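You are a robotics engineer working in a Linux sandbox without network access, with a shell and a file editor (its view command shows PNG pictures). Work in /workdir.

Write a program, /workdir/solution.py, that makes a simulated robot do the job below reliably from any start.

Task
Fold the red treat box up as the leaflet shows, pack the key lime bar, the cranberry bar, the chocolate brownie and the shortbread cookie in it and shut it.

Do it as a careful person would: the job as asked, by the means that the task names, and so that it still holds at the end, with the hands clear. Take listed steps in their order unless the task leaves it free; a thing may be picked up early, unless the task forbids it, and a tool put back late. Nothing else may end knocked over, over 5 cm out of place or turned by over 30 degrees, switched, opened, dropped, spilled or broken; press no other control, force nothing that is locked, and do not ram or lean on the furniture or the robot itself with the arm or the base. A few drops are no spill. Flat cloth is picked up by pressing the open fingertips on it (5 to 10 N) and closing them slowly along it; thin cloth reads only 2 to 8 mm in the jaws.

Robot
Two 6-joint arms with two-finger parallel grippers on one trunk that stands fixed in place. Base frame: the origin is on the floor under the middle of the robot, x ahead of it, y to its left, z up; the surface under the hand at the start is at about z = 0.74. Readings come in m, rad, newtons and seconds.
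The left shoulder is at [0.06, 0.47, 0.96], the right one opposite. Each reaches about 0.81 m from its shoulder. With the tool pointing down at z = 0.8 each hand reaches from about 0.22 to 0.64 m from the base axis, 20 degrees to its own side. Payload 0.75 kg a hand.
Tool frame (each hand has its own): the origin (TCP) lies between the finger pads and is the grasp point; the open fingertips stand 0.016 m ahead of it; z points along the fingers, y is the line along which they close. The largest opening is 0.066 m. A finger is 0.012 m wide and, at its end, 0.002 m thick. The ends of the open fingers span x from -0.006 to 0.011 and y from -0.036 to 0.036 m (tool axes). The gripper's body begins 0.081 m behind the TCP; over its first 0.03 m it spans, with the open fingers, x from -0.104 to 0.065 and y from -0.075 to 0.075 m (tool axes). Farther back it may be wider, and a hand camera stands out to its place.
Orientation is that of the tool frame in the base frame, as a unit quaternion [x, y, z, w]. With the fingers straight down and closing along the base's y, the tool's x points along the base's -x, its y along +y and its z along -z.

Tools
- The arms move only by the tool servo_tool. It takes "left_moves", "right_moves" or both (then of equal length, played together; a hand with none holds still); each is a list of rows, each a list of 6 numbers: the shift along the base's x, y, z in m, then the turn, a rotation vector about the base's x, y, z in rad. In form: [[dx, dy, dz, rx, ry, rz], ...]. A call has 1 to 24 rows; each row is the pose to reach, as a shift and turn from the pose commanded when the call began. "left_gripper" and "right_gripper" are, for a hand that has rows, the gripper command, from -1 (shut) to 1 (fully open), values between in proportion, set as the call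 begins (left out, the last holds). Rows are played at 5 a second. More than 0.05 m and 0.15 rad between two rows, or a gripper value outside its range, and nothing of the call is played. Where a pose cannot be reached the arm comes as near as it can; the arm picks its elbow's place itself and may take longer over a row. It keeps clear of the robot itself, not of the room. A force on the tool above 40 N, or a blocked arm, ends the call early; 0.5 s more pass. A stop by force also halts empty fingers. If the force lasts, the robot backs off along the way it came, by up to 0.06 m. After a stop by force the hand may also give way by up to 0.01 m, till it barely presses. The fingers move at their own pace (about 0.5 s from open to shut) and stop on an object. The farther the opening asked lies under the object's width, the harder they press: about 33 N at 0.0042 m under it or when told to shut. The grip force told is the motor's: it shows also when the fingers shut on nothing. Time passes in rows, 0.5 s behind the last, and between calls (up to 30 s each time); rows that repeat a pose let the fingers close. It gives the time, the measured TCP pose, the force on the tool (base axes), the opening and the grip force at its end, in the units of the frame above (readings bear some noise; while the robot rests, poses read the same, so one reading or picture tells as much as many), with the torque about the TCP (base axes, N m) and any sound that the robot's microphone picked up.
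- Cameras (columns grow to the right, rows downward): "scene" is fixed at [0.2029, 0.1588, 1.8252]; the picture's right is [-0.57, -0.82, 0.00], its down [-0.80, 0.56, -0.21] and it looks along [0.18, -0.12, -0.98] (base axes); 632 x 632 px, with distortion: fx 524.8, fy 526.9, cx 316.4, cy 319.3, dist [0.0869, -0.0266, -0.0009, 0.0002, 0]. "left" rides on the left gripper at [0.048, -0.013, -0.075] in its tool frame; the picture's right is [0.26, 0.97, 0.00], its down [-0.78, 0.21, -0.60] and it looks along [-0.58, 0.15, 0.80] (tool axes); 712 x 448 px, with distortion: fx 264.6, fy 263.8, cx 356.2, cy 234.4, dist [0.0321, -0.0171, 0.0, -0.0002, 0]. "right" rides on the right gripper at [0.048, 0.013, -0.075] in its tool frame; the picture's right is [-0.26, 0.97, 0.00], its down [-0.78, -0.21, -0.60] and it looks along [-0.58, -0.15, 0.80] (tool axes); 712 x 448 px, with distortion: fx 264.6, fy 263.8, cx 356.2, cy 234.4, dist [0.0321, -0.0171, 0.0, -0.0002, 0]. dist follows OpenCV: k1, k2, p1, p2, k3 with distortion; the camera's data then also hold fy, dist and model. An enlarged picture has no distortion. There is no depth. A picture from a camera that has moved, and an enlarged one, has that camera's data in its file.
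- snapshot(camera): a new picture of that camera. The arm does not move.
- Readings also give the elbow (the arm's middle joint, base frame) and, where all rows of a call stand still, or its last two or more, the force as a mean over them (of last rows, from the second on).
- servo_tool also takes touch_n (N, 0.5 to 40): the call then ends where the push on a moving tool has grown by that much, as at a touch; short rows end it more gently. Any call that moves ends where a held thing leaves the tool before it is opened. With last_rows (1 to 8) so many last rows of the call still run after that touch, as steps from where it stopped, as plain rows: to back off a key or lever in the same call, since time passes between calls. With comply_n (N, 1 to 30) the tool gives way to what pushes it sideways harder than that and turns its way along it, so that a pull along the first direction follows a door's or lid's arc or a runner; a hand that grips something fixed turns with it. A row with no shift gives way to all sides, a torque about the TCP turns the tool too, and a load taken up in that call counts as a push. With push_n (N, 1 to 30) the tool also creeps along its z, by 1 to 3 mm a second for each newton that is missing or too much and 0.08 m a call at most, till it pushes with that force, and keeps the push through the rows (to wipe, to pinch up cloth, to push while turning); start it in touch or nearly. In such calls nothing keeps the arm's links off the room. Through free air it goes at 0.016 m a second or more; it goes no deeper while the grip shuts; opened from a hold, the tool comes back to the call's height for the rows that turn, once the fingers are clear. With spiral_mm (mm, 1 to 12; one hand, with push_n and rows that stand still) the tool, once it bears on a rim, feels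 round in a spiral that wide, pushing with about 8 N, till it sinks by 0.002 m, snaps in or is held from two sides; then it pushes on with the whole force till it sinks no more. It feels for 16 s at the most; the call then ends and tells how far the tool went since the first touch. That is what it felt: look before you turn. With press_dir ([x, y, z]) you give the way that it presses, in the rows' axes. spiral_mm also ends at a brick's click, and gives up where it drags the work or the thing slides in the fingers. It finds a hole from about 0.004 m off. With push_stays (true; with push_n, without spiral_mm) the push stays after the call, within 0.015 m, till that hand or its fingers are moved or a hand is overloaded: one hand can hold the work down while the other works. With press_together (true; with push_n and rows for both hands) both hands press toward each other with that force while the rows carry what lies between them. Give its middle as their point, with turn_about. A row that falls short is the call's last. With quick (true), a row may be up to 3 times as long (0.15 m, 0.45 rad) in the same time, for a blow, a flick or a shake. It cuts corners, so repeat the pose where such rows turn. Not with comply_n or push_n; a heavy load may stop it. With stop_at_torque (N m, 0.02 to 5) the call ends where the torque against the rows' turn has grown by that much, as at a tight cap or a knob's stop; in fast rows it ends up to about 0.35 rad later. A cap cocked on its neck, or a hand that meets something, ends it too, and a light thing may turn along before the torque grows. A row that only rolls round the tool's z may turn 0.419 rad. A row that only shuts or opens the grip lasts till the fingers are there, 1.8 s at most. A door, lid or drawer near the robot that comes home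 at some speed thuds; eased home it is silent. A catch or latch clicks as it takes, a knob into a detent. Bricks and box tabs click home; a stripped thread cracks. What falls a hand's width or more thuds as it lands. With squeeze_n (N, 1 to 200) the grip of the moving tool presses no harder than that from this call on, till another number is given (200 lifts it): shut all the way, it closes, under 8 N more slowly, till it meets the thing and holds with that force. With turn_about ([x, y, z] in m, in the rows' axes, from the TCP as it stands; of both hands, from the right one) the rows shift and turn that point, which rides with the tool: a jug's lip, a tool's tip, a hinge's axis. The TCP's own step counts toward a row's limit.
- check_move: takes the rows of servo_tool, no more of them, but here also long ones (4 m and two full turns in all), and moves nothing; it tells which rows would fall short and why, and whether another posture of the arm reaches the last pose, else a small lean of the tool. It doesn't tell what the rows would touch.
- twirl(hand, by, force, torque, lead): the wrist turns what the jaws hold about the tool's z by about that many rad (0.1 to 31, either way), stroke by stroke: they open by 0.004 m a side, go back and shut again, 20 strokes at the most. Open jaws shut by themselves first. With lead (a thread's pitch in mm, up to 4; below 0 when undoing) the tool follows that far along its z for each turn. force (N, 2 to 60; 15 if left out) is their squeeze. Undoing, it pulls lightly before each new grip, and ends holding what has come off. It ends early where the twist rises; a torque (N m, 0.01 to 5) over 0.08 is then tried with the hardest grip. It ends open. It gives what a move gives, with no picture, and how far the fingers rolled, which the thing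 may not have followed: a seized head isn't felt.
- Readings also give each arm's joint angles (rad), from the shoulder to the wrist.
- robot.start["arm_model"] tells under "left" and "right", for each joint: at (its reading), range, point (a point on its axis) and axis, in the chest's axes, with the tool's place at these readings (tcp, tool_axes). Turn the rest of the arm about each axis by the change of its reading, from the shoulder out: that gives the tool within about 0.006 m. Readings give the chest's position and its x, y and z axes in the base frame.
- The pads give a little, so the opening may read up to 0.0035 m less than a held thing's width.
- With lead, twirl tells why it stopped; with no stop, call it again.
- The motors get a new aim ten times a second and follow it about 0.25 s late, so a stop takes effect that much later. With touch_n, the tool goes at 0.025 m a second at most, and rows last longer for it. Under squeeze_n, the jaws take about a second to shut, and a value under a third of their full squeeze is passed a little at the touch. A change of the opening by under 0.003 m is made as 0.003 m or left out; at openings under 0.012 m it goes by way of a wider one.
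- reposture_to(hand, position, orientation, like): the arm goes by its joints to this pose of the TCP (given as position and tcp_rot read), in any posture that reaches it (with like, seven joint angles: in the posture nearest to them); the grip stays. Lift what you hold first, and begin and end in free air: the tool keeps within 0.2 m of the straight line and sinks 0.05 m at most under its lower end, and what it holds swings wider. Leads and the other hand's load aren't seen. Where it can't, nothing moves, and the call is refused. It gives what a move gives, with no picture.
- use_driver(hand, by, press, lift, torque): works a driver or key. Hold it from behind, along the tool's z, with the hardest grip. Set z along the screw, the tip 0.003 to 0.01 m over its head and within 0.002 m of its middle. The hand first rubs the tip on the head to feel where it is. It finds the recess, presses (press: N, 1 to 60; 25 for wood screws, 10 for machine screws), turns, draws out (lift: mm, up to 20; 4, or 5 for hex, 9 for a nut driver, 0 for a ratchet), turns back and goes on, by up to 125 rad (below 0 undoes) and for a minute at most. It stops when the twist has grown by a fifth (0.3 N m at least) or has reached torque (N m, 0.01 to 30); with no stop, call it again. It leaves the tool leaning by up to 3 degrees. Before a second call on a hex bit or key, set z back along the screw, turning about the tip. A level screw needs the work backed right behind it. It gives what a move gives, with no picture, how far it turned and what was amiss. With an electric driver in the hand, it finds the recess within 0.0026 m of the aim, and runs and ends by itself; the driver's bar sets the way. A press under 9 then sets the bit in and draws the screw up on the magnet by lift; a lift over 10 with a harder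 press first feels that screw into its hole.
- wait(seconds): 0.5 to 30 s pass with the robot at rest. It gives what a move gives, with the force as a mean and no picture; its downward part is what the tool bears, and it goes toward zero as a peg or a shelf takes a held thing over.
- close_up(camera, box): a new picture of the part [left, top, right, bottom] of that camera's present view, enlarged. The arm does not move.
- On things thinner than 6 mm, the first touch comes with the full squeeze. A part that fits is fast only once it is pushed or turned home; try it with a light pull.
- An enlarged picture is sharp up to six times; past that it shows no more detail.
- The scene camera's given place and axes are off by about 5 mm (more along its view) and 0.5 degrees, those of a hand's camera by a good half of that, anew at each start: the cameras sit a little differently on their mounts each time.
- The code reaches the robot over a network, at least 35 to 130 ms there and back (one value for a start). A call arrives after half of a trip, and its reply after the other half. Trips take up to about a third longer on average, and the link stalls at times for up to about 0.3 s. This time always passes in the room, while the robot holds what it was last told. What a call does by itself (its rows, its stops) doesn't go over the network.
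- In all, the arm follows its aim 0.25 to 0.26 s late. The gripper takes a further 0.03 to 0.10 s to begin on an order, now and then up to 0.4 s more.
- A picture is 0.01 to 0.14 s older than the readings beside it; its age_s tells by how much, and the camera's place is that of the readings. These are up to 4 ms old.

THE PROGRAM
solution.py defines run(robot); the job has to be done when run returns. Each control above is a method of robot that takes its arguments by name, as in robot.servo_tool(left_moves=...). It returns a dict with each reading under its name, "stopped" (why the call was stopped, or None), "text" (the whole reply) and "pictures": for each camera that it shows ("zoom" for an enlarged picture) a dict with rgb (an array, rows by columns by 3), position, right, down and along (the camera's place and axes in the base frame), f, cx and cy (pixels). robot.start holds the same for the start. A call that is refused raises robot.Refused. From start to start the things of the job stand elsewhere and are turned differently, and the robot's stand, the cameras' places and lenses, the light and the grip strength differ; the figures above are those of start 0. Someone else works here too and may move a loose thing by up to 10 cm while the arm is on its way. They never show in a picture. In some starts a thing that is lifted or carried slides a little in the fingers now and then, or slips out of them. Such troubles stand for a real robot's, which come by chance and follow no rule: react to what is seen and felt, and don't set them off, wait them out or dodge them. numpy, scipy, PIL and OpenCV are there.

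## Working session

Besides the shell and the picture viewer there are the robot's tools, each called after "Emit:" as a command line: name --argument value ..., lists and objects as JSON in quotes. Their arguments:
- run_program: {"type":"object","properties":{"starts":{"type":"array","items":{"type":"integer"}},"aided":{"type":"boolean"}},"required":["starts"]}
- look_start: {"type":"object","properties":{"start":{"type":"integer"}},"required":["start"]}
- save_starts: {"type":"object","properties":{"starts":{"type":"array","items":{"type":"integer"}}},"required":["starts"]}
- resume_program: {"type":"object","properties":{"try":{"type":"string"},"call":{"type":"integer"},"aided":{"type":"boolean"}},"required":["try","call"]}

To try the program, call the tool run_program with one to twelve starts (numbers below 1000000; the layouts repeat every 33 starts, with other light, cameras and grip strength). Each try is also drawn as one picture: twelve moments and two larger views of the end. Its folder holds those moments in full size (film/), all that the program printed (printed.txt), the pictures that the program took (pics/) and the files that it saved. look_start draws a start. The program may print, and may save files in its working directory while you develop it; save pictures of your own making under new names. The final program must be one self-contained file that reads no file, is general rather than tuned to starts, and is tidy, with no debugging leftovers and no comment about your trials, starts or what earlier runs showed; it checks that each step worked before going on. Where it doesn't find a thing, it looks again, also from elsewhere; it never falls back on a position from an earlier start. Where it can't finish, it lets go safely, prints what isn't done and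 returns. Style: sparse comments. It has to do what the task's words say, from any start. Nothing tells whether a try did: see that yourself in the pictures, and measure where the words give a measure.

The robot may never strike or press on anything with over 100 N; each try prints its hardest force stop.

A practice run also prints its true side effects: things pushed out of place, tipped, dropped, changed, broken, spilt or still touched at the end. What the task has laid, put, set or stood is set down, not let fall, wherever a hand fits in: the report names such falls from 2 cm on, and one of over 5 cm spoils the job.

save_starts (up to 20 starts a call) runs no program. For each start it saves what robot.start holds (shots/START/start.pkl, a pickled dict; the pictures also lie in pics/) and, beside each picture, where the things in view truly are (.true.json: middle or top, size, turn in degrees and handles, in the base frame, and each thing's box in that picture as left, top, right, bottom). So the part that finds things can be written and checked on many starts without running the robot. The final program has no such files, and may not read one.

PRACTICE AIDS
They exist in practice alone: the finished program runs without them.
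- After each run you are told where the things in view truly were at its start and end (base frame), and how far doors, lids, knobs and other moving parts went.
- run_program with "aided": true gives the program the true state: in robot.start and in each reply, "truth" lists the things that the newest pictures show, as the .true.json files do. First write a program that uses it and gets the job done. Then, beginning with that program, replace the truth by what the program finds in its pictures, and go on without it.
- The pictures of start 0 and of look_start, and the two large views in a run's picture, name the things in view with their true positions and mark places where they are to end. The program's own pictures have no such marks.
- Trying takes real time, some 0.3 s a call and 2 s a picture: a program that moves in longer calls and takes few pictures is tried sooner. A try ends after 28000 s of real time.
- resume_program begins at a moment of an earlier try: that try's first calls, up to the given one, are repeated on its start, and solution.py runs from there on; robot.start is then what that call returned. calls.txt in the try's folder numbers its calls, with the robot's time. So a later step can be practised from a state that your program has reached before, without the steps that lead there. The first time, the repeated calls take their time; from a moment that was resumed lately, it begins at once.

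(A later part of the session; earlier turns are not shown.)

```bash
cd /workdir && cat lib/b_see.py lib/b_treat.py
```

```text
# ---------------------------------------------------------------- the box and its pictures

TABLE, CARD = 0.74, 0.003
SIDES = {1: "near", -1: "far"}


def panel_table():
    """Name: parent, outward direction and distance of the crease, and outline on the flat blank (mm)."""
    def whole(half):
        return half + [(-x, y) for x, y in half[::-1]]

    panels = {
        "floor": (None, (0, 0), 0, whole([(86.5, -81.5), (86.5, 81.5)])),
        "front": ("floor", (0, -1), 81.5, whole([(86.5, -81.5), (86.5, -129.6)])),
        "top": ("front", (0, -1), 129.6, whole([(83.5, -129.6), (83.1, -136.4)])),
        "inner": ("top", (0, -1), 136.4, whole([(83.1, -136.4), (80.3, -181.3), (65.8, -181.3), (62.4, -184.4),
                                               (32.4, -184.4), (29.3, -181.3)])),
        "back": ("floor", (0, 1), 81.5, whole([(86.1, 81.5), (86.1, 129.5)])),
        "lid": ("back", (0, 1), 129.5, whole([(82.6, 129.5), (82.6, 282.7)])),
        "flap": ("lid", (0, 1), 282.7, whole([(76.6, 282.7), (64.8, 321.3)]))}
    for s, side in SIDES.items():
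        for name, parent, way, crease, outline in (
                ("side", "floor", (s, 0), 86.5, [(86.5, -78.1), (133.7, -78.1), (133.7, 78.1), (86.5, 78.1)]),
                ("front ear", side + " side", (0, -1), 78.1,
                 [(89.5, -78.1), (131.7, -78.1), (131.7, -117.5), (121.6, -137.1), (89.5, -137.1)]),
                ("back ear", side + " side", (0, 1), 78.1,
                 [(89.5, 78.1), (131.9, 78.1), (131.9, 112.3), (121.7, 132.7), (89.5, 132.7)]),
                ("wing", "lid", (s, 0), 81.9, [(82.6, 135.6), (89.5, 137.3), (97, 142), (105.6, 151.3), (113.5, 163.3),
                                               (121.3, 179), (121.3, 259), (82.6, 275.3)])):
            panels[f"{side} {name}"] = (parent, way, crease, [(s * x, y) for x, y in outline])
    return {name: (parent, np.array([*way, 0.0]), crease / 1000, np.array(outline) / 1000)
            for name, (parent, way, crease, outline) in panels.items()}


PANELS = panel_table()
NAMES = list(PANELS)


def label_map():
    labels = np.full((2400, 1200), -1, np.int16)
    for i, (_, _, _, outline) in enumerate(PANELS.values()):
        cv2.fillPoly(labels, [np.round((outline + [0.15, 0.25]) * 4000).astype(np.int32)], i)
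    return labels


def edge_samples():
    """Points on the panels' edges, the edges' directions, and the panels' numbers."""
    rows = []
    for i, (_, _, _, outline) in enumerate(PANELS.values()):
        for a, b in zip(outline, np.roll(outline, 1, 0)):
            length = np.linalg.norm(b - a)
            for part in np.arange(0.003, length - 0.0025, 0.004) / length:
                rows += [[*(a + (b - a) * part), z, *unit(b - a), 0, i] for z in (0, CARD)]
    rows = np.array(rows)
    return rows[:, :3], rows[:, 3:6], rows[:, 6].astype(int)


LABELS = label_map()
EDGE_POINTS, EDGE_WAYS, EDGE_PANELS = edge_samples()


class Box:
    """Place of the floor's middle, its axes (x to the near side, y to the lid) and the creases' angles."""

    def __init__(self, p, R, angles=None):
        self.p, self.R, self.angles = np.array(p, float), R, dict.fromkeys(NAMES, 0.0) | (angles or {})

    @property
    def yaw(self):
        return np.arctan2(self.R[1, 0], self.R[0, 0]) % (2 * np.pi)

    def at(self, x, y, z=0):
        return self.p + self.R @ [x, y, z] / 1000

    def way(self, x, y, z=0):
        return self.R @ np.array([x, y, z], float)

    def local(self, p):
        return (p - self.p) @ self.R * 1000

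    def folded(self, angles):
        return Box(self.p, self.R, self.angles | angles)

    def frames(self):
        """For each panel: its turn and shift from the flat blank, and its crease's axis and a point on it."""
        frames = {"floor": (self.R, self.p, None, None)}
        for name, (parent, way, crease, _) in list(PANELS.items())[1:]:
            R, t = frames[parent][:2]
            axis, pivot = cross(way, UP), way * crease + UP * CARD / 2
            turn = rot(axis * np.radians(self.angles[name]))
            frames[name] = (R @ turn, t + R @ (pivot - turn @ pivot), R @ axis, t + R @ pivot)
        return frames

    def hits(self, origin, rays):
        """For each ray, the number of the first panel that it meets (or -1), and how many ray lengths away."""
        first, reach = np.full(len(rays), -1), np.full(len(rays), np.inf)
        for i, (R, t, _, _) in enumerate(self.frames().values()):
            start, ways = (origin - t) @ R, rays @ R
            for z in (0, CARD / 2, CARD):
                s = (z - start[2]) / (ways[:, 2] + 1e-12)
                cell = np.clip(np.round((start[:2] + s[:, None] * ways[:, :2] + [0.15, 0.25]) * 4000), 0, [1199, 2399])
                met = (LABELS[cell[:, 1].astype(int), cell[:, 0].astype(int)] == i) & (s > 0) & (s < reach)
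                first[met], reach[met] = i, s[met]
        return first, reach


def redness(rgb):
    """About 0.75 on the red card, and about 0.1 on wood and on all that is grey."""
    logs = np.log(rgb + 6.0)
    return logs[..., 0] - 1.5 * logs[..., 1] + 0.5 * logs[..., 2]


class View:
    """A picture and its camera."""

    def __init__(self, picture):
        self.picture = picture
        self.R = orthonormal(np.column_stack([picture[k] for k in ("right", "down", "along")]))
        self.p = np.array(picture["position"], float)
        self.rgb = cv2.GaussianBlur(picture["rgb"].astype(np.float32), (0, 0), 0.8)

    def project(self, points):
        """Pixels of points; far outside the picture for those behind the camera."""
        local, lens = (np.asarray(points) - self.p) @ self.R, self.picture
        x, y = np.moveaxis(local[..., :2] / np.maximum(local[..., 2:], 1e-4), -1, 0)
        k1, k2, p1, p2 = lens.get("dist", [0] * 4)[:4]
        r2 = np.minimum(x * x + y * y, 2.8 if lens["f"] < 400 else 1.2)
        gain = 1 + k1 * r2 + k2 * r2 * r2
        x, y = x * gain + 2 * p1 * x * y + p2 * (r2 + 2 * x * x), y * gain + p1 * (r2 + 2 * y * y) + 2 * p2 * x * y
        pixels = np.stack([lens["f"] * x + lens["cx"], lens.get("fy", lens["f"]) * y + lens["cy"]], -1)
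        return np.where(local[..., 2:] > 0.01, np.clip(pixels, -9999, 9999), -9999)

    def shows(self, pixels, margin=3):
        return np.all((pixels > margin) & (pixels < np.array(self.rgb.shape[1::-1]) - margin - 1), -1)

    def colours(self, pixels):
        return cv2.remap(self.rgb, *np.moveaxis(pixels.astype(np.float32), -1, 0), cv2.INTER_LINEAR)

    def outline_misfit(self, box, reach):
        """Points of the box's silhouette with their outward normals, panels, pixels a metre,
        and how many pixels farther out the picture shows the edge (nan where it shows none)."""
        frames = list(box.frames().values())
        R, t = (np.array([f[k] for f in frames])[EDGE_PANELS] for k in (0, 1))
        points, ways = np.einsum("nij,nj->ni", R, EDGE_POINTS) + t, np.einsum("nij,nj->ni", R, EDGE_WAYS)
        keep = self.shows(self.project(points))
        points, ways, panels = points[keep], ways[keep], EDGE_PANELS[keep]
        rays = points - self.p
        normals = np.cross(rays, ways)
        normals /= np.linalg.norm(normals, axis=1)[:, None] + 1e-12
        wide = np.maximum(np.linalg.norm(rays, axis=1)[:, None] * 4 / self.picture["f"], 0.004)
        free = box.hits(self.p, np.vstack([rays + normals * by for by in (0.0005, wide, -0.0005, -wide)]))[0] < 0
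        free = free.reshape(2, 2, -1).all(1)
        keep = free[0] != free[1]
        points, ways, panels, normals = (a[keep] for a in (points, ways, panels, normals * (free[0] * 2 - 1)[:, None]))
        if not len(points):
            return points, normals, panels, np.zeros(0), np.zeros(0)
        pixels = self.project(points)
        across = (self.project(points + ways * 1e-4) - pixels)[:, ::-1] * [-1, 1]
        across /= np.linalg.norm(across, axis=1)[:, None] + 1e-12
        gains = ((self.project(points + normals * 1e-4) - pixels) * across).sum(1) * 1e4
        across, gains = across * np.sign(gains)[:, None], abs(gains)
        steps = np.arange(-reach - 3, reach + 3.1, 0.5)
        line = pixels[:, None] + steps[:, None] * across[:, None]
        colours = self.colours(line)
        red, signal = redness(colours), colours[..., 0] - 1.35 * colours[..., 1]
        warm = np.log((colours[..., 0] + 6) / (colours[..., 2] + 6)) > 0.25
        backed = warm | (colours.mean(-1) > 90)
        valid = (red[:, :-12] > 0.45) & (red[:, 12:] < 0.4) & (backed & self.shows(line))[:, 12:]
        score = np.where(valid, signal[:, 4:-8] - signal[:, 8:-4], 0) * np.exp(-0.5 * (steps[6:-6] / reach) ** 2)
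        best, rows = score.argmax(1), np.arange(len(points))
        near = best[:, None] + 6 + np.arange(-4, 5)
        slopes = np.maximum(signal[rows[:, None], near - 1] - signal[rows[:, None], near + 1], 0) ** 2 + 1e-9
        misfit = (slopes * steps[near]).sum(1) / slopes.sum(1)
        return points, normals, panels, gains, np.where(score[rows, best] > 4, misfit, np.nan)


def robust_step(J, misfit, prior, behind, scale):
    """Least squares that heeds outliers less and less; gives the step, its information and the inliers."""
    step = np.zeros(len(prior))
    for width in scale * np.array([3, 2, 1.4, 1, 1, 1]):
        weights = 1 / (1 + ((misfit - J @ step) / width) ** 2) ** 2 / scale ** 2
        information = J.T @ (J * weights[:, None]) + np.diag(prior ** -2.0)
        step = np.linalg.solve(information, J.T @ (weights * misfit) + behind / prior ** 2)
    return step, information, abs(misfit - J @ step) < 1.5 * scale


def fit_view(view, box, reaches=(36, 28, 20, 12, 6, 4, 3, 3)):
    """Moves the view's camera till the box's outline fits. Gives the fit's information and its inliers."""
    information, inliers = np.zeros((6, 6)), np.zeros(0)
    for reach in reaches:
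        points, normals, _, gains, misfit = view.outline_misfit(box, reach)
        found = np.isfinite(misfit)
        J = -np.hstack([normals, np.cross(points - view.p, normals)])[found] * gains[found, None]
        step, information, inliers = robust_step(J, misfit[found], np.repeat([0.004, 0.03], 3), 0, max(0.6, reach / 5))
        view.p, view.R = view.p + step[:3], rot(step[3:]) @ view.R
    return information, int(inliers.sum())


def top_view(view, z, xs, ys):
    """The picture as seen from straight above on the plane z, and where that is within the picture."""
    pixels = view.project(np.stack(np.broadcast_arrays(xs[:, None], ys[None, :], z), -1))
    return view.colours(pixels), view.shows(pixels)


def find_blank(views):
    """The flat blank that best matches the red in these views, and the share of it that was seen."""
    cell, span = 0.005, 68
    xs, ys = np.arange(-0.1, 1.0, cell), np.arange(-0.7, 0.8, cell)
    votes = np.zeros((len(xs), len(ys)), np.float32)
    for view in views:
        colours, seen = top_view(view, TABLE + CARD, xs, ys)
        wood = np.log((colours[..., 0] + 6) / (colours[..., 2] + 6)) > 0.4
        votes += np.where(redness(colours) > 0.42, 1, -1.0 * wood) * seen
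    votes = np.clip(votes, -1, 1)
    offsets = np.stack(np.meshgrid(*[np.arange(-span, span + 1) * cell] * 2, indexing="ij"), -1)
    best = (-np.inf, None)
    for yaw in np.radians(np.arange(90, 270, 2)):
        R = rot(UP * yaw)
        cells = np.clip((offsets @ R[:2, :2] + [0.15, 0.25]) * 4000, 0, [1199, 2399]).astype(int)
        shape = (LABELS[cells[..., 1], cells[..., 0]] >= 0).astype(np.float32)
        rim = cv2.dilate(shape, np.ones((7, 7))) - shape
        scores = cv2.matchTemplate(votes, shape, cv2.TM_CCORR) - cv2.matchTemplate(np.maximum(votes, 0), rim, cv2.TM_CCORR)
        i, j = np.unravel_index(scores.argmax(), scores.shape)
        if scores[i, j] / shape.sum() > best[0]:
            best = (scores[i, j] / shape.sum(), Box([xs[i + span], ys[j + span], TABLE], R))
    return best[1], best[0]


def fit_box(views, box, creases=(), shift=0.01, turn=0.08, bend=15, reaches=(16, 10, 6, 4, 3, 3)):
    """The box moved on the table, and with these creases bent, so that its outline fits the views.
    Also gives the spread of x, y, yaw and the angles, and the number of inliers."""
    prior, moved = np.array([shift, shift, turn] + [bend] * len(creases), float), np.zeros(3 + len(creases))
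    for reach in reaches:
        frames, rows, misfits = box.frames(), [], []
        for view in views:
            points, normals, panels, gains, misfit = view.outline_misfit(box, reach)
            columns = [normals[:, 0], normals[:, 1], np.cross(points - box.p, normals)[:, 2]]
            for name in creases:
                axis, pivot = frames[name][2:]
                columns.append(np.cross(points - pivot, normals) @ axis * np.radians(carried(name)[panels]))
            found = np.isfinite(misfit)
            rows.append((np.array(columns) * gains).T[found])
            misfits.append(misfit[found])
        step, information, inliers = robust_step(np.vstack(rows), np.concatenate(misfits), prior, -moved,
                                                 max(1.0, reach / 4))
        moved += step
        box = Box(box.p + [*step[:2], 0], rot(UP * step[2]) @ box.R,
                  box.angles | {name: box.angles[name] + by for name, by in zip(creases, step[3:])})
    return box, np.sqrt(np.diag(np.linalg.inv(information))), int(inliers.sum())


def carried(crease):
    """For each panel, 1 if it moves with this crease."""
    def hangs_on(name):
        return name is not None and (name == crease or hangs_on(PANELS[name][0]))

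    return np.array([float(hangs_on(name)) for name in NAMES])


# ---------------------------------------------------------------- the treats in pictures

# Colours against the wood's, as the logarithms of red over green, blue over green, and green.
SHADES = {"wood": (0, 0, 0), "card": (0.52, 0.33, -0.46), "grey": (-0.32, 0.44, -0.3), "jam": (0.28, -0.66, 0.04),
          "key lime bar": (-0.37, -0.21, 0.6), "cranberry bar": (0.52, 0.53, -0.68),
          "chocolate brownie": (-0.05, 0.28, -0.6), "shortbread cookie": (-0.13, 0, 0.39)}
# Length, width, the depth of the coloured layer, and the place in the box (mm).
TREATS = {"key lime bar": (66, 40, 8, (-38, -31)), "cranberry bar": (66, 40, 8, (38, -31)),
          "chocolate brownie": (48, 48, 18, (-34, 33)), "shortbread cookie": (50, 50, 12, (33, 36))}
TALL = 0.018


class Treat:
    """Place of the middle of a treat's foot, and the heading of its length (rad)."""

    def __init__(self, name, p, yaw=0.0):
        self.name, self.p, self.yaw = name, np.array(p, float), yaw
        self.length, self.width, self.layer = np.array(TREATS[name][:3]) / 1000
        self.round = "cookie" in name

    def outline(self, margin=0.0):
        if self.round:
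            around = np.arange(0, 360, 15)
            return self.p[:2] + np.c_[cos(around), sin(around)] * (self.width / 2 + margin)
        corners = np.array([[1, 1], [-1, 1], [-1, -1], [1, -1]]) * (np.array([self.length, self.width]) / 2 + margin)
        return self.p[:2] + corners @ rot(UP * self.yaw)[:2, :2].T


def log_colours(rgb):
    logs = np.log(rgb + 6.0)
    return np.stack([logs[..., 0] - logs[..., 1], logs[..., 2] - logs[..., 1], logs[..., 1]], -1)


def wood_colour(view):
    colours, seen = top_view(view, TABLE, np.arange(0.3, 0.7, 0.005), np.arange(-0.42, 0.5, 0.005))
    logs = log_colours(colours[seen])
    wooden = (abs(logs[:, 0] - 0.28) < 0.15) & (abs(logs[:, 1] + 0.42) < 0.2)
    return np.median(logs[wooden], 0) if wooden.sum() > 50 else np.array([0.29, -0.4, 4.5])


def shares(colours, wood):
    """For each of the shades, how likely each pixel is to be of it."""
    logs = log_colours(colours) - wood
    fits = {name: np.exp(-0.5 * (((logs - shade) / [0.07, 0.11, 1.5 if name == "grey" else 0.33]) ** 2).sum(-1))
            for name, shade in SHADES.items()}
    total = sum(fits.values()) + 0.004
    return {name: (fit / total).astype(np.float32) for name, fit in fits.items()}


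def stencil(outline, cell, span):
    """The convex hull of these points around (0, 0) as a picture."""
    mask = np.zeros((2 * span + 1,) * 2, np.uint8)
    hull = cv2.convexHull(np.round((outline[:, ::-1] / cell + span) * 16).astype(np.int32))
    return cv2.fillConvexPoly(mask, hull, 255, cv2.LINE_AA, 4).astype(np.float32) / 255


def match_treat(view, name, low, high, z, cell, yaws):
    """The best match for the treat with its middle between these corners, and its score (up to 1)."""
    span = int(0.065 / cell)
    xs, ys = (np.arange(a / cell - span, b / cell + span) * cell for a, b in zip(low, high))
    colours, seen = top_view(view, z + TALL, xs, ys)
    share, probe = shares(colours, wood_colour(view)), Treat(name, np.zeros(3))
    blue = np.log(colours[..., 2] + 6)
    icing = cv2.morphologyEx(blue, cv2.MORPH_TOPHAT, np.ones((int(0.006 / cell) * 2 + 1,) * 2)) > 0.22
    topping = (share["jam"] if probe.round else icing.astype(np.float32)) * seen
    body, ground = share[name] * seen, (share["wood"] + share["card"]) * seen
    votes = np.maximum(body, topping * 0.6) - ground * (1 - topping)
    middle = (np.array(low) + high) / 2
    smear = (view.p[:2] - middle) / (view.p[2] - z) * probe.layer * (cell < 0.002)
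    best = (-np.inf, None)
    for probe.yaw in [0.0] if probe.round else yaws:
        core, inside, outside = (stencil(np.vstack([probe.outline(margin), probe.outline(margin) + smear * (margin >= 0)]),
                                         cell, span) for margin in (-0.016 if probe.round else -0.009, 0, 0.014))
        rim = outside - inside
        sums = [cv2.matchTemplate(image, shape / shape.sum(), cv2.TM_CCORR) for image, shape in (
            (votes, inside), (body, rim), (body, inside), (ground, rim), (topping, core))]
        scores = sums[0] - sums[1] * rim.sum() / inside.sum() + sums[4] * 0.3 * probe.round
        if cell > 0.002:
            scores *= np.minimum(sums[2] * 2.5, 1) * np.minimum(sums[3] * 2, 1) * np.minimum(0.55 + sums[4] * 3, 1)
        i, j = np.unravel_index(scores.argmax(), scores.shape)
        if scores[i, j] > best[0]:
            best = (scores[i, j], Treat(name, [xs[i + span], ys[j + span], z], probe.yaw))
    return best[1], best[0]


def find_treat(view, name, near=None, reach=0.14, z=TABLE):
    """The treat in this view, within reach of a place or anywhere on the table, and how sure that is (0 to 1)."""
    low, high = ((0.22, -0.52), (0.86, 0.62)) if near is None else (near[:2] - reach, near[:2] + reach)
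    treat, score = match_treat(view, name, low, high, z, 0.003, np.radians(np.arange(0, 180, 15)))
    yaws = treat.yaw + np.radians(np.arange(-24, 25, 3))
    return match_treat(view, name, treat.p[:2] - 0.016, treat.p[:2] + 0.016, z, 0.001, yaws)[0], score
```

```bash
cd /workdir && cat lib/c_cal.py
```

```text
# ---------------------------------------------------------------- the job

def leaning(arm, p, tilt, aside=0, roll=0):
    """Tool axes at p, tilted away from the shoulder and to the left, then rolled (degrees)."""
    out = unit((p - arm.shoulder) * [1, 1, 0])
    left = cross(UP, out)
    z = unit(out * np.tan(np.radians(tilt)) + left * np.tan(np.radians(aside)) - UP)
    return rot(-z * np.radians(roll)) @ frame(z, left)


def touching(p, axes, force=(0, 0, 0)):
    """The pose at which the lower corner of slanted fingertips is as high as p."""
    return Pose(p + UP * 0.0045 * abs(axes[2, 0]), axes, force)


class Job:
    def __init__(self, robot):
        self.body = Body(robot)
        self.scene = View(robot.start["pictures"]["scene"])
        self.scene_turn, self.scene_shift = np.eye(3), np.zeros(3)
        self.box = None

    def view(self, camera, part=None):
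        """A new picture, with its camera where it truly is."""
        view = View(self.body.look(camera, part))
        if camera == "scene":
            view.p, view.R = view.p + self.scene_shift, self.scene_turn @ view.R
        else:
            arm = self.body[camera]
            view.p, view.R = arm.camera(arm.read)
        return view

    def rest_angles(self, hand):
        arm = self.body[hand]
        p = np.array([0.33, 0.38 if hand == "left" else -0.38, 0.98])
        return arm.solve(Pose(p, leaning(arm, p, 0, roll=0)))

    def survey(self):
        for hand in HANDS[::-1]:
            self.body.travel(hand, self.rest_angles(hand))
        self.scene = self.view("scene")
        box, share = find_blank([self.scene])
        if share < 0.5:
            raise Trouble("the flat box was not found")
        self.box = fit_box([self.scene], box, reaches=(6, 4, 3, 3))[0]
        view = self.locate(reaches=(8, 5, 3, 3))[0]
        p, R = view.p, view.R
        fit_view(view, self.box, (5, 3, 3, 3))
        self.scene_shift, self.scene_turn = view.p - p, view.R @ R.T

    def calibrate(self, hand):
        """Finds the arm's errors from pictures of the flat box."""
        arm, sightings = self.body[hand], []
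        turn = 1 if hand == "left" else -1
        for along, height, tilt, aside, roll in (
                (60, 0.2, 0, 0, 0), (60, 0.12, 25, 20, -40), (20, 0.16, 15, -25, -85), (40, 0.1, 35, 0, -15),
                (0, 0.13, 20, 25, 45), (30, 0.17, 10, 0, 90), (60, 0.1, 0, -20, 30), (0, 0.2, 30, 0, 140),
                (-30, 0.09, 30, 0, 0)):
            target = self.box.at(0, 40 - turn * along)
            for extra in range(0, 30, 5):
                R = leaning(arm, target, tilt + extra, turn * aside, turn * roll)
                sight = R @ unit([-0.2, 0, 1])
                p = target + sight * height / sight[2]
                q = arm.solve(Pose(np.minimum(p, [0.46, 1, 2]), R))
                if q is not None and abs(q[4]) > 0.25:
                    break
            else:
                continue
            self.body.anchor(hand, q)
            view = self.view(hand)
            information, count = fit_view(view, self.box, (36, 28, 20, 12, 6, 4, 3, 3)[min(len(sightings), 2):])
            if count > 60:
                sightings.append((arm.read, view.p, view.R, np.linalg.inv(information)))
                misfits = arm.calibrate(sightings)
        self.rest(hand)

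    def locate(self, **options):
        """Finds the box anew in the scene camera's picture."""
        corners = self.scene.project([self.box.at(x, y) for x in (-170, 170) for y in (-220, 350)])
        view = self.view("scene", np.clip(np.r_[corners.min(0), corners.max(0)], 0, 631))
        self.box, spread, count = fit_box([view], self.box, **options)
        return view, spread, count

    def tool(self, lean_x, lean_y, camera):
        """Tool axes with the fingers slanted along the box's x and y (degrees), the hand camera on that side."""
        fingers = self.box.way(*np.tan(np.radians([lean_x, lean_y])), -1)
        return frame(fingers, cross(fingers, self.box.way(*camera)))

    def approach(self, hand, pose, opening, height=0.05):
        """Brings the hand over the pose, with its fingers this far apart."""
        q = self.body[hand].solve(pose.shifted(UP * height))
        if q is None:
            raise Trouble(f"the {hand} hand cannot reach {np.round(pose.p, 3)}")
        self.body.open(hand, opening)
        self.body.travel(hand, q)

    def press(self, force, **poses):
        self.body.move(**{hand: [pose.shifted(UP * 0.008), (pose, 0.004), pose.pressing(-UP * force)]
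                          for hand, pose in poses.items()})

    def lift(self, *hands, height=0.07):
        """Eases off where the hands are, and raises them."""
        spots = {hand: Pose(self.body[hand].actual().p, self.body[hand].goal().R) for hand in hands}
        self.body.move(**{hand: [here, (here.shifted(UP * 0.008), 0.004), here.shifted(UP * height)]
                          for hand, here in spots.items()})

    def rest(self, *hands):
        for hand in hands:
            self.body.travel(hand, self.rest_angles(hand))

    def drag_box(self, goal):
        """Slides the box to its goal under both hands' fingertips."""
        spots = {"left": (self.box.at(0, -105, 2), self.tool(-15, 15, (0, -1))),
                 "right": (self.box.at(0, 150, 2), self.tool(-15, -25, (0, 1)))}
        spots = {hand: touching(*spot) for hand, spot in spots.items()}
        for hand, pose in spots.items():
            self.approach(hand, pose, 0)
        self.press(9, **spots)
        turn, rows = rotvec(goal.R @ self.box.R.T), {hand: [] for hand in HANDS}
        count = 2 + int((np.linalg.norm(goal.p - self.box.p) + 0.15 * np.linalg.norm(turn)) / 0.007)
        for hand, pose in spots.items():
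            points = [self.box.p + (goal.p - self.box.p) * part + rot(turn * part) @ (pose.p - self.box.p)
                      for part in np.linspace(0, 1, count + 1)]
            rows[hand] = [Pose(b, pose.R, unit(b - a + UP * 1e-5) * 3.5 - UP * 9) for a, b in zip(points, points[1:])]
        self.body.move(**rows)
        self.lift(*HANDS)
        self.rest(*HANDS)
        self.box = Box(goal.p, goal.R, self.box.angles)
        self.locate(reaches=(40, 24, 12, 6, 4, 3, 3), shift=0.03)

    def hold(self, hand, x, y, force, lean=35, camera=None):
        """Pins the box to the table with shut fingers."""
        way = 1 if hand == "left" else -1
        pose = touching(self.box.at(x, y, 1.5), self.tool(0, way * lean, camera or (0, -way)))
        self.approach(hand, pose, 0, 0.07)
        self.press(force, **{hand: pose})

    def prise(self, hand, crease, axes, span=0.059, tilt=23, weight=22):
        """Gives a flat flap a first set: one fingertip pins the card behind the crease, the other squeezes the
        flap's edge, and the hand tilts about the first. Tells whether the edge came along."""
        arm = self.body[hand]

        def astride(inner, degrees, opening, force=(0, 0, 0)):
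            turn = crease.turn(degrees)
            return Pose(inner + turn @ crease.out * opening / 2, turn @ axes, force)

        start = astride(crease.at(crease.width - span, -0.0005), -2.5, span + 0.007)
        self.approach(hand, start, span + 0.007)
        self.press(weight - 1, **{hand: start})
        self.body.play({hand: [(arm.aim, arm.force)] * 4}, {hand: span - 0.014}, squeeze_n=weight * 0.55)
        opening, here = arm.opening, arm.actual()
        inner = here.p - crease.out * opening / 2
        inner[2] = TABLE + 0.002
        force = -crease.out * 3 - UP * weight
        self.body.move(**{hand: [(astride(inner, a, opening - 0.002, force), 0.006) for a in np.linspace(0, tilt, 4)]})
        self.body.wait(2)
        held = arm.opening > span - 0.012
        SAY('prise', self, hand, crease, opening)
        self.body.move(**{hand: [(astride(inner, a, opening - 0.001, -UP * 18), 0.008) for a in (tilt * 0.7, tilt * 0.4)]})
        self.body.open(hand, span + 0.007)
        self.lift(hand)
        self.rest(hand)
        return held

    def hook(self, hand, crease, axes, gap=11):
        """Sets one open finger under a prised flap's edge. Gives the finger's pose for each angle of the flap."""
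        upright = np.degrees(np.arctan2(-axes[2, 2], -axes[:, 2] @ crease.out))
        outer = axes[:, 1] * np.sign(axes[:, 1] @ crease.out) * 0.033

        def pose(angle, pull=0, squeeze=0, depth=0.009):
            radial, onward = crease.turn(angle) @ crease.out, crease.turn(angle) @ UP
            edge = crease.at(0, -CARD / 2) + radial * crease.width - onward * CARD / 2
            tip = edge - crease.turn(max(angle, upright)) @ crease.out * depth
            return touching(tip - outer, axes, onward * pull - radial * squeeze)

        start = pose(gap).shifted(crease.out * 0.011)
        self.approach(hand, start, 0.066, 0.07)
        self.body.move(**{hand: [start.shifted(UP * 0.015), (start, 0.005), (pose(gap, 0, 3), 0.004)]})
        SAY('hooked', self, hand, crease)
        return pose

    def overfold(self, hand, crease, axes, angle):
        """Lays a prised flap over to this angle, keeps it there till the crease has set, and lets it back."""
        arm, pose, pull = self.body[hand], self.hook(hand, crease, axes), crease.torque / (crease.width - 0.005)
        self.body.move(**{hand: [(pose(a, pull * min(a / 40, 1), np.interp(a, [40, 80], [4, 0])), 0.008)
                                 for a in np.linspace(18, angle - 6, 18)]})
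        onward, force = crease.turn(angle) @ UP, pull
        for _ in range(7):
            lag = (pose(angle).p - arm.actual().p) @ onward + 0.0015
            if lag < 0.001 or force > 19:
                break
            force += min(lag * 700, 4)
            self.body.move(**{hand: [pose(angle - 3, force)]})
        self.body.wait(7)
        SAY('dwelt', self, hand, crease, f'{force:.0f}N lag {lag*1000:.1f}')
        self.body.move(**{hand: [(pose(a, pull * max(a - 95, 0) / 70), 0.012) for a in np.linspace(angle, angle / 2, 8)[1:]]})
        self.lift(hand)

    def fold_ear(self, hand, side, end, angle=138, now=-35):
        """Sweeps an ear in far past square, pushing low down so that its side wall stays upright."""
        axes, opening = self.tool(min(side * (10 + 5 * end), 0), -end * 40, (0, end)), 0.044
        outward = axes[:, 1] * np.sign(axes[:, 1] @ self.box.way(side, 0))

        def pose(degrees, push=0):
            onward = self.box.way(-side * cos(degrees), -end * sin(degrees))
            spot = self.box.at(side * (87 - 42 * sin(degrees)), end * (78 + 42 * cos(degrees)), 14)
            tip = spot - onward * (bulge(axes, outward, onward, 0.031) + CARD / 2)
            return Pose(tip - outward * opening / 2, axes, onward * push)

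        name = f"{SIDES[side]} {'front' if end < 0 else 'back'} ear"
        start = pose(now - 10).shifted(outward * 0.008)
        self.approach(hand, start, opening, 0.07)
        self.body.move(**{hand: [start.shifted(UP * 0.015), (start, 0.008),
                                 *[(pose(a, 1.5), 0.009) for a in np.linspace(now, angle, 2 + int((angle - now) / 12))]]})
        self.body.wait(6)
        SAY('ear', self, hand, name, ang(self, SIDES[side] + ' side'))
        self.body.move(**{hand: [(pose(a), 0.012) for a in np.linspace(angle, 55, 8)[1:]]})
        self.lift(hand)

    def on_inner_wall(self, front, top, inner, down):
        """Box y and z (mm) of the inner wall's face, this far down from its crease, and the way into that face."""
        a, b, c = np.cumsum([front, top, inner])
        return (np.array([-81.5 - 48.1 * cos(a) - 6.8 * cos(b) - down * cos(c) - 2 * sin(c),
                          1.5 + 48.1 * sin(a) + 6.8 * sin(b) + down * sin(c) - 2 * cos(c)]), np.array([sin(c), cos(c)]))

    def astride_front(self, spot, finger, lean, opening=66, force=(0, 0)):
        """The pose with the outer (-1) or the inner (1) fingertip at this box y and z."""
        y, z = np.array(spot) - finger * opening / 2 * np.array([cos(lean), sin(lean)])
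        return Pose(self.box.at(0, y, z), self.tool(0, lean, (1, 0)), self.box.way(0, *force))

    def raise_front(self):
        """Stands the front wall up against the ears, and creases its top strip down over them."""
        def pushing(front, top, inner, down, push):
            spot, into = self.on_inner_wall(front, top, inner, down)
            return self.astride_front(spot, -1, 30, force=into * push), 0.008

        pose = self.hook("left", Crease(self.box, "front", 0, 0.0998), self.tool(0, 30, (1, 0)), gap=5)
        self.body.move(left=[(pose(a, np.interp(a, [0, 20, 90], [0, 2.5, 3]), np.interp(a, [20, 50], [2, 0]),
                                   np.interp(a, [10, 40], [0.009, 0.014])), 0.012) for a in np.linspace(9, 90, 17)])
        SHOW(self, 'up')
        self.body.move(left=[pushing(91, top, 3, down, push) for top, down, push in ((15, 26, 6), (35, 20, 9), (55, 18, 10))])
        SHOW(self, 'top55')
        self.body.move(left=[pushing(91, top, inner, 19, 11) for top, inner in ((75, 4), (95, 6), (97, 18))])
        SHOW(self, 'top97')
        self.body.wait(5)
        SHOW(self, 'dwelt')
        self.body.move(left=[pushing(front, top, 5, 24, 0) for front, top in ((88, 80), (75, 65), (55, 52), (45, 45))])
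        self.lift("left", height=0.04)
        SHOW(self, 'free')

    def roll_front(self):
        """One finger rolls the inner wall down over the ears while the other backs the front wall, till they pinch."""
        def pushing(front, top, inner, down, push):
            spot, into = self.on_inner_wall(front, top, inner, down)
            return self.astride_front(spot, 1, 5, force=into * push), 0.008

        start = pushing(42, 50, 5, 28, 0)[0]
        self.approach("left", start, 0.066, 0.04)
        self.body.move(left=[start, *[pushing(*step) for step in (
            (65, 62, 5, 30, 2), (85, 70, 8, 32, 4), (91, 90, 10, 34, 6), (91, 94, 25, 37, 6), (91, 94, 38, 39, 6))]])
        SHOW(self, 'rolled')
        for inner in (38, 50, 62):
            spot, into = self.on_inner_wall(90, 94, inner, 39)
            opening = spot[0] + 83
            rows = self.body.trace("left", [(self.astride_front(spot, 1, 5, opening, (0, into[1] * 5)), 0.006)])
            self.body.play({"left": rows}, {"left": opening / 1000}, slips=True)
            SHOW(self, f'pinch {inner} {opening:.1f}')
        rows = self.body.trace("left", [(self.astride_front((-83, 13), -1, 5, 9), 0.002)])
        self.body.play({"left": rows}, {"left": 0}, slips=True, squeeze_n=200)
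        SHOW(self, 'shut')
        self.body.wait(2)
        SHOW(self, 'shut')

    def seat_tabs(self):
        """Rocks the pinching hand, so that its inner finger draws the inner wall down till the tabs click."""
        for lean in (0, -5, -10, -14):
            rows = self.body.trace("left", [(self.astride_front((-83, 13), -1, lean, 9, (0, -4)), 0.002)])
            self.body.play({"left": rows}, slips=True)
            SHOW(self, f'lean {lean}')

    def behind_lid(self, back, lid, out, push=0, forward=0, lean=52):
        """The pose of the right fingertips on the lid's outside, this far (mm) from its crease."""
        both = back + lid
        spot = self.box.at(0, 81.5 + 48 * cos(back) + out * cos(both) + 2 * sin(both),
                           1.5 + 48 * sin(back) + out * sin(both) - 2 * cos(both))
        into, axes = self.box.way(0, -sin(both), cos(both)), self.tool(0, -lean, (0, 1))
        return Pose(spot - into * 0.0045 * abs(axes[:, 0] @ into), axes, into * push + self.box.way(0, -forward))

    def lift_lid(self):
        """Takes the lid by a wing and lifts it, so that the back wall's crease sets."""
        def pose(degrees, pull=0):
            spot = self.box.at(76, 81.5 + 135 * cos(degrees) - 22 * sin(degrees), 135 * sin(degrees) + 22 * cos(degrees))
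            return Pose(spot, self.tool(-5, np.interp(degrees, [0, 60], [-18, -2]), (0, -1)),
                        self.box.way(0, -sin(degrees), cos(degrees)) * pull)

        self.approach("right", pose(0), 0.03, 0.06)
        self.body.move(right=[(pose(0), 0.012)])
        self.body.grip("right", 0, 10)
        SHOW2(self, 'gripped')
        self.body.move(right=[(pose(a, 2), 0.012) for a in np.linspace(5, 58, 11)])
        self.body.wait(3)
        SHOW2(self, 'lifted')
        self.body.move(right=[(pose(a), 0.015) for a in np.linspace(52, 32, 5)])
        self.body.open("right", 0.03)
        self.lift("right", height=0.09)
        SHOW2(self, 'let go')

    def raise_back(self):
        start = self.behind_lid(18, 0, 135)
        self.approach("right", start.shifted(self.box.way(0, 0.05)), 0, 0.06)
        self.body.move(right=[start.shifted(self.box.way(0, 0.05)), start,
                              *[(self.behind_lid(a, 5, np.interp(a, [60, 90], [135, 100]), 1.5), 0.018) for a in np.linspace(25, 93, 12)]])
        self.body.wait(5)
        SHOW2(self, 'raised')
        self.body.move(right=[(self.behind_lid(a, 0, np.interp(a, [60, 90], [135, 100])), 0.025) for a in np.linspace(85, 40, 6)])
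        SHOW2(self, 'back')

    def on_flap(self, gape, flap, push=0, close=0, lean=None):
        """The left hand's pose astride the lid's front corner, one fingertip on the flap and one on the lid, with
        the lid this far from shut; push is toward the hinge."""
        along, shut = np.array([cos(gape), -sin(gape)]), np.array([-sin(gape), -cos(gape)])
        spot = [81, 49.5] - along * (153.2 + 19 * cos(flap) + 2 * sin(flap)) + shut * (19 * sin(flap) - 2 * cos(flap))
        return self.astride_front(spot, -1, lean or 55 - gape, 25, along * push + shut * close)

    def swing_lid(self):
        """Brings the lid forward, while the other hand pins the front wall."""
        pin = Pose(self.box.at(0, -73, 52), self.tool(0, 45, (1, 0)))
        self.approach("left", pin, 0, 0.05)
        self.press(14, left=pin)
        self.body.move(right=[*[(self.behind_lid(a, 5, np.interp(a, [60, 90], [135, 100]), 1.5), 0.018)
                                for a in np.linspace(45, 91, 8)],
                              *[(self.behind_lid(91, a, 100, 2.5, 1), 0.014) for a in (18, 30, 42, 54)]])
        SHOW2(self, 'swung')
        self.body.move(left=[pin, pin.shifted(self.box.way(0, -0.04, 0.035))])

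    def tuck_flap(self):
        """One hand backs the box while the other bends the flap in and lowers it behind the front wall."""
        left, right = self.body["left"], self.body["right"]
        first = self.on_flap(37, 65, lean=45)
        self.body.move({"left": 0.025}, left=[
            first.shifted(self.box.way(0, -0.045, 0.025)), first.shifted(self.box.way(0, -0.006, 0.012)),
            (first, 0.005), (self.on_flap(33, 70, 1, 1.2, 45), 0.005)])
        SHOW2(self, 'over', 'left')
        stop = Pose(self.box.at(0, 87.5, 41), right.goal().R)
        self.body.move(right=[self.behind_lid(88, 35, 100), stop.shifted(self.box.way(0, 0.02, 0.05)),
                              stop.shifted(self.box.way(0, 0.012)), (stop, 0.004)])
        self.body.move(left=[(self.on_flap(32, 70, 1, 1.2), 0.005)])
        SHOW2(self, 'V', 'left')
        stop = stop.shifted(self.box.way(0, -0.003))

        def squeeze(steps):
            self.body.move(left=[(self.on_flap(gape, flap, push, 0.8), 0.1) for gape, flap, push in steps],
                           right=[(stop.pressing(self.box.way(0, -push * cos(gape))), 0.1) for gape, _, push in steps])

        for step in ((31, 80, 4), (28, 92, 6), (24, 102, 8), (20, 106, 8), (16, 106, 8), (13, 106, 8), (10, 106, 8)):
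            squeeze([step] * 2)
            SHOW2(self, f'{step} {loc(self, "right")}', 'left')
        squeeze([(10, 100, 4), (10, 96, 0), (10, 90, 0)])
        SHOW2(self, 'eased', 'left')
        self.body.move(left=[(self.astride_front((-57, 74), 1, lean, 25, (0, -1.5)), 0.008) for lean in (40, -8)])
        SHOW2(self, 'turned', 'left')
        self.body.move(left=[(self.astride_front((-45, 51), 1, -5, 25, (0, -8)), 0.005)])
        self.body.wait(5)
        SHOW2(self, 'home', 'left')
        self.body.move(right=[stop.shifted(self.box.way(0, 0.02, 0.01))])
        self.lift(*HANDS)


def bulge(axes, outward, way, rise):
    """How far the finger on the outward side stands out that way from its tip, up to this height over it."""
    back, sense = np.linspace(0, 0.05, 26)[:, None], np.sign(axes[:, 1] @ outward)
    corners = np.vstack([([x, y * sense, 0] + back * [wider, thicker * sense, -1]) @ axes.T
                         for x, wider in ((-0.0045, -0.39), (0.0045, 0.21)) for y, thicker in ((0, 0.07), (0.002, 0.41))])
    return (corners[corners[:, 2] < rise] @ way).max()


class Crease:
    """A crease of a panel that lies on the table, at one place along it."""

    def __init__(self, box, name, along, width=None):
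        _, way, distance, outline = PANELS[name]
        self.name, self.out, self.width = name, box.R @ way, width or (outline @ way[:2]).max() - distance
        self.torque = 1.4 * np.ptp(outline @ abs(cross(way, UP))[:2])
        self.origin = box.p + self.out * distance + box.R @ abs(cross(way, UP)) * along / 1000 + UP * CARD

    def at(self, out, up):
        return self.origin + self.out * out + UP * up

    def turn(self, degrees):
        return rot(cross(self.out, UP) * np.radians(degrees))
```

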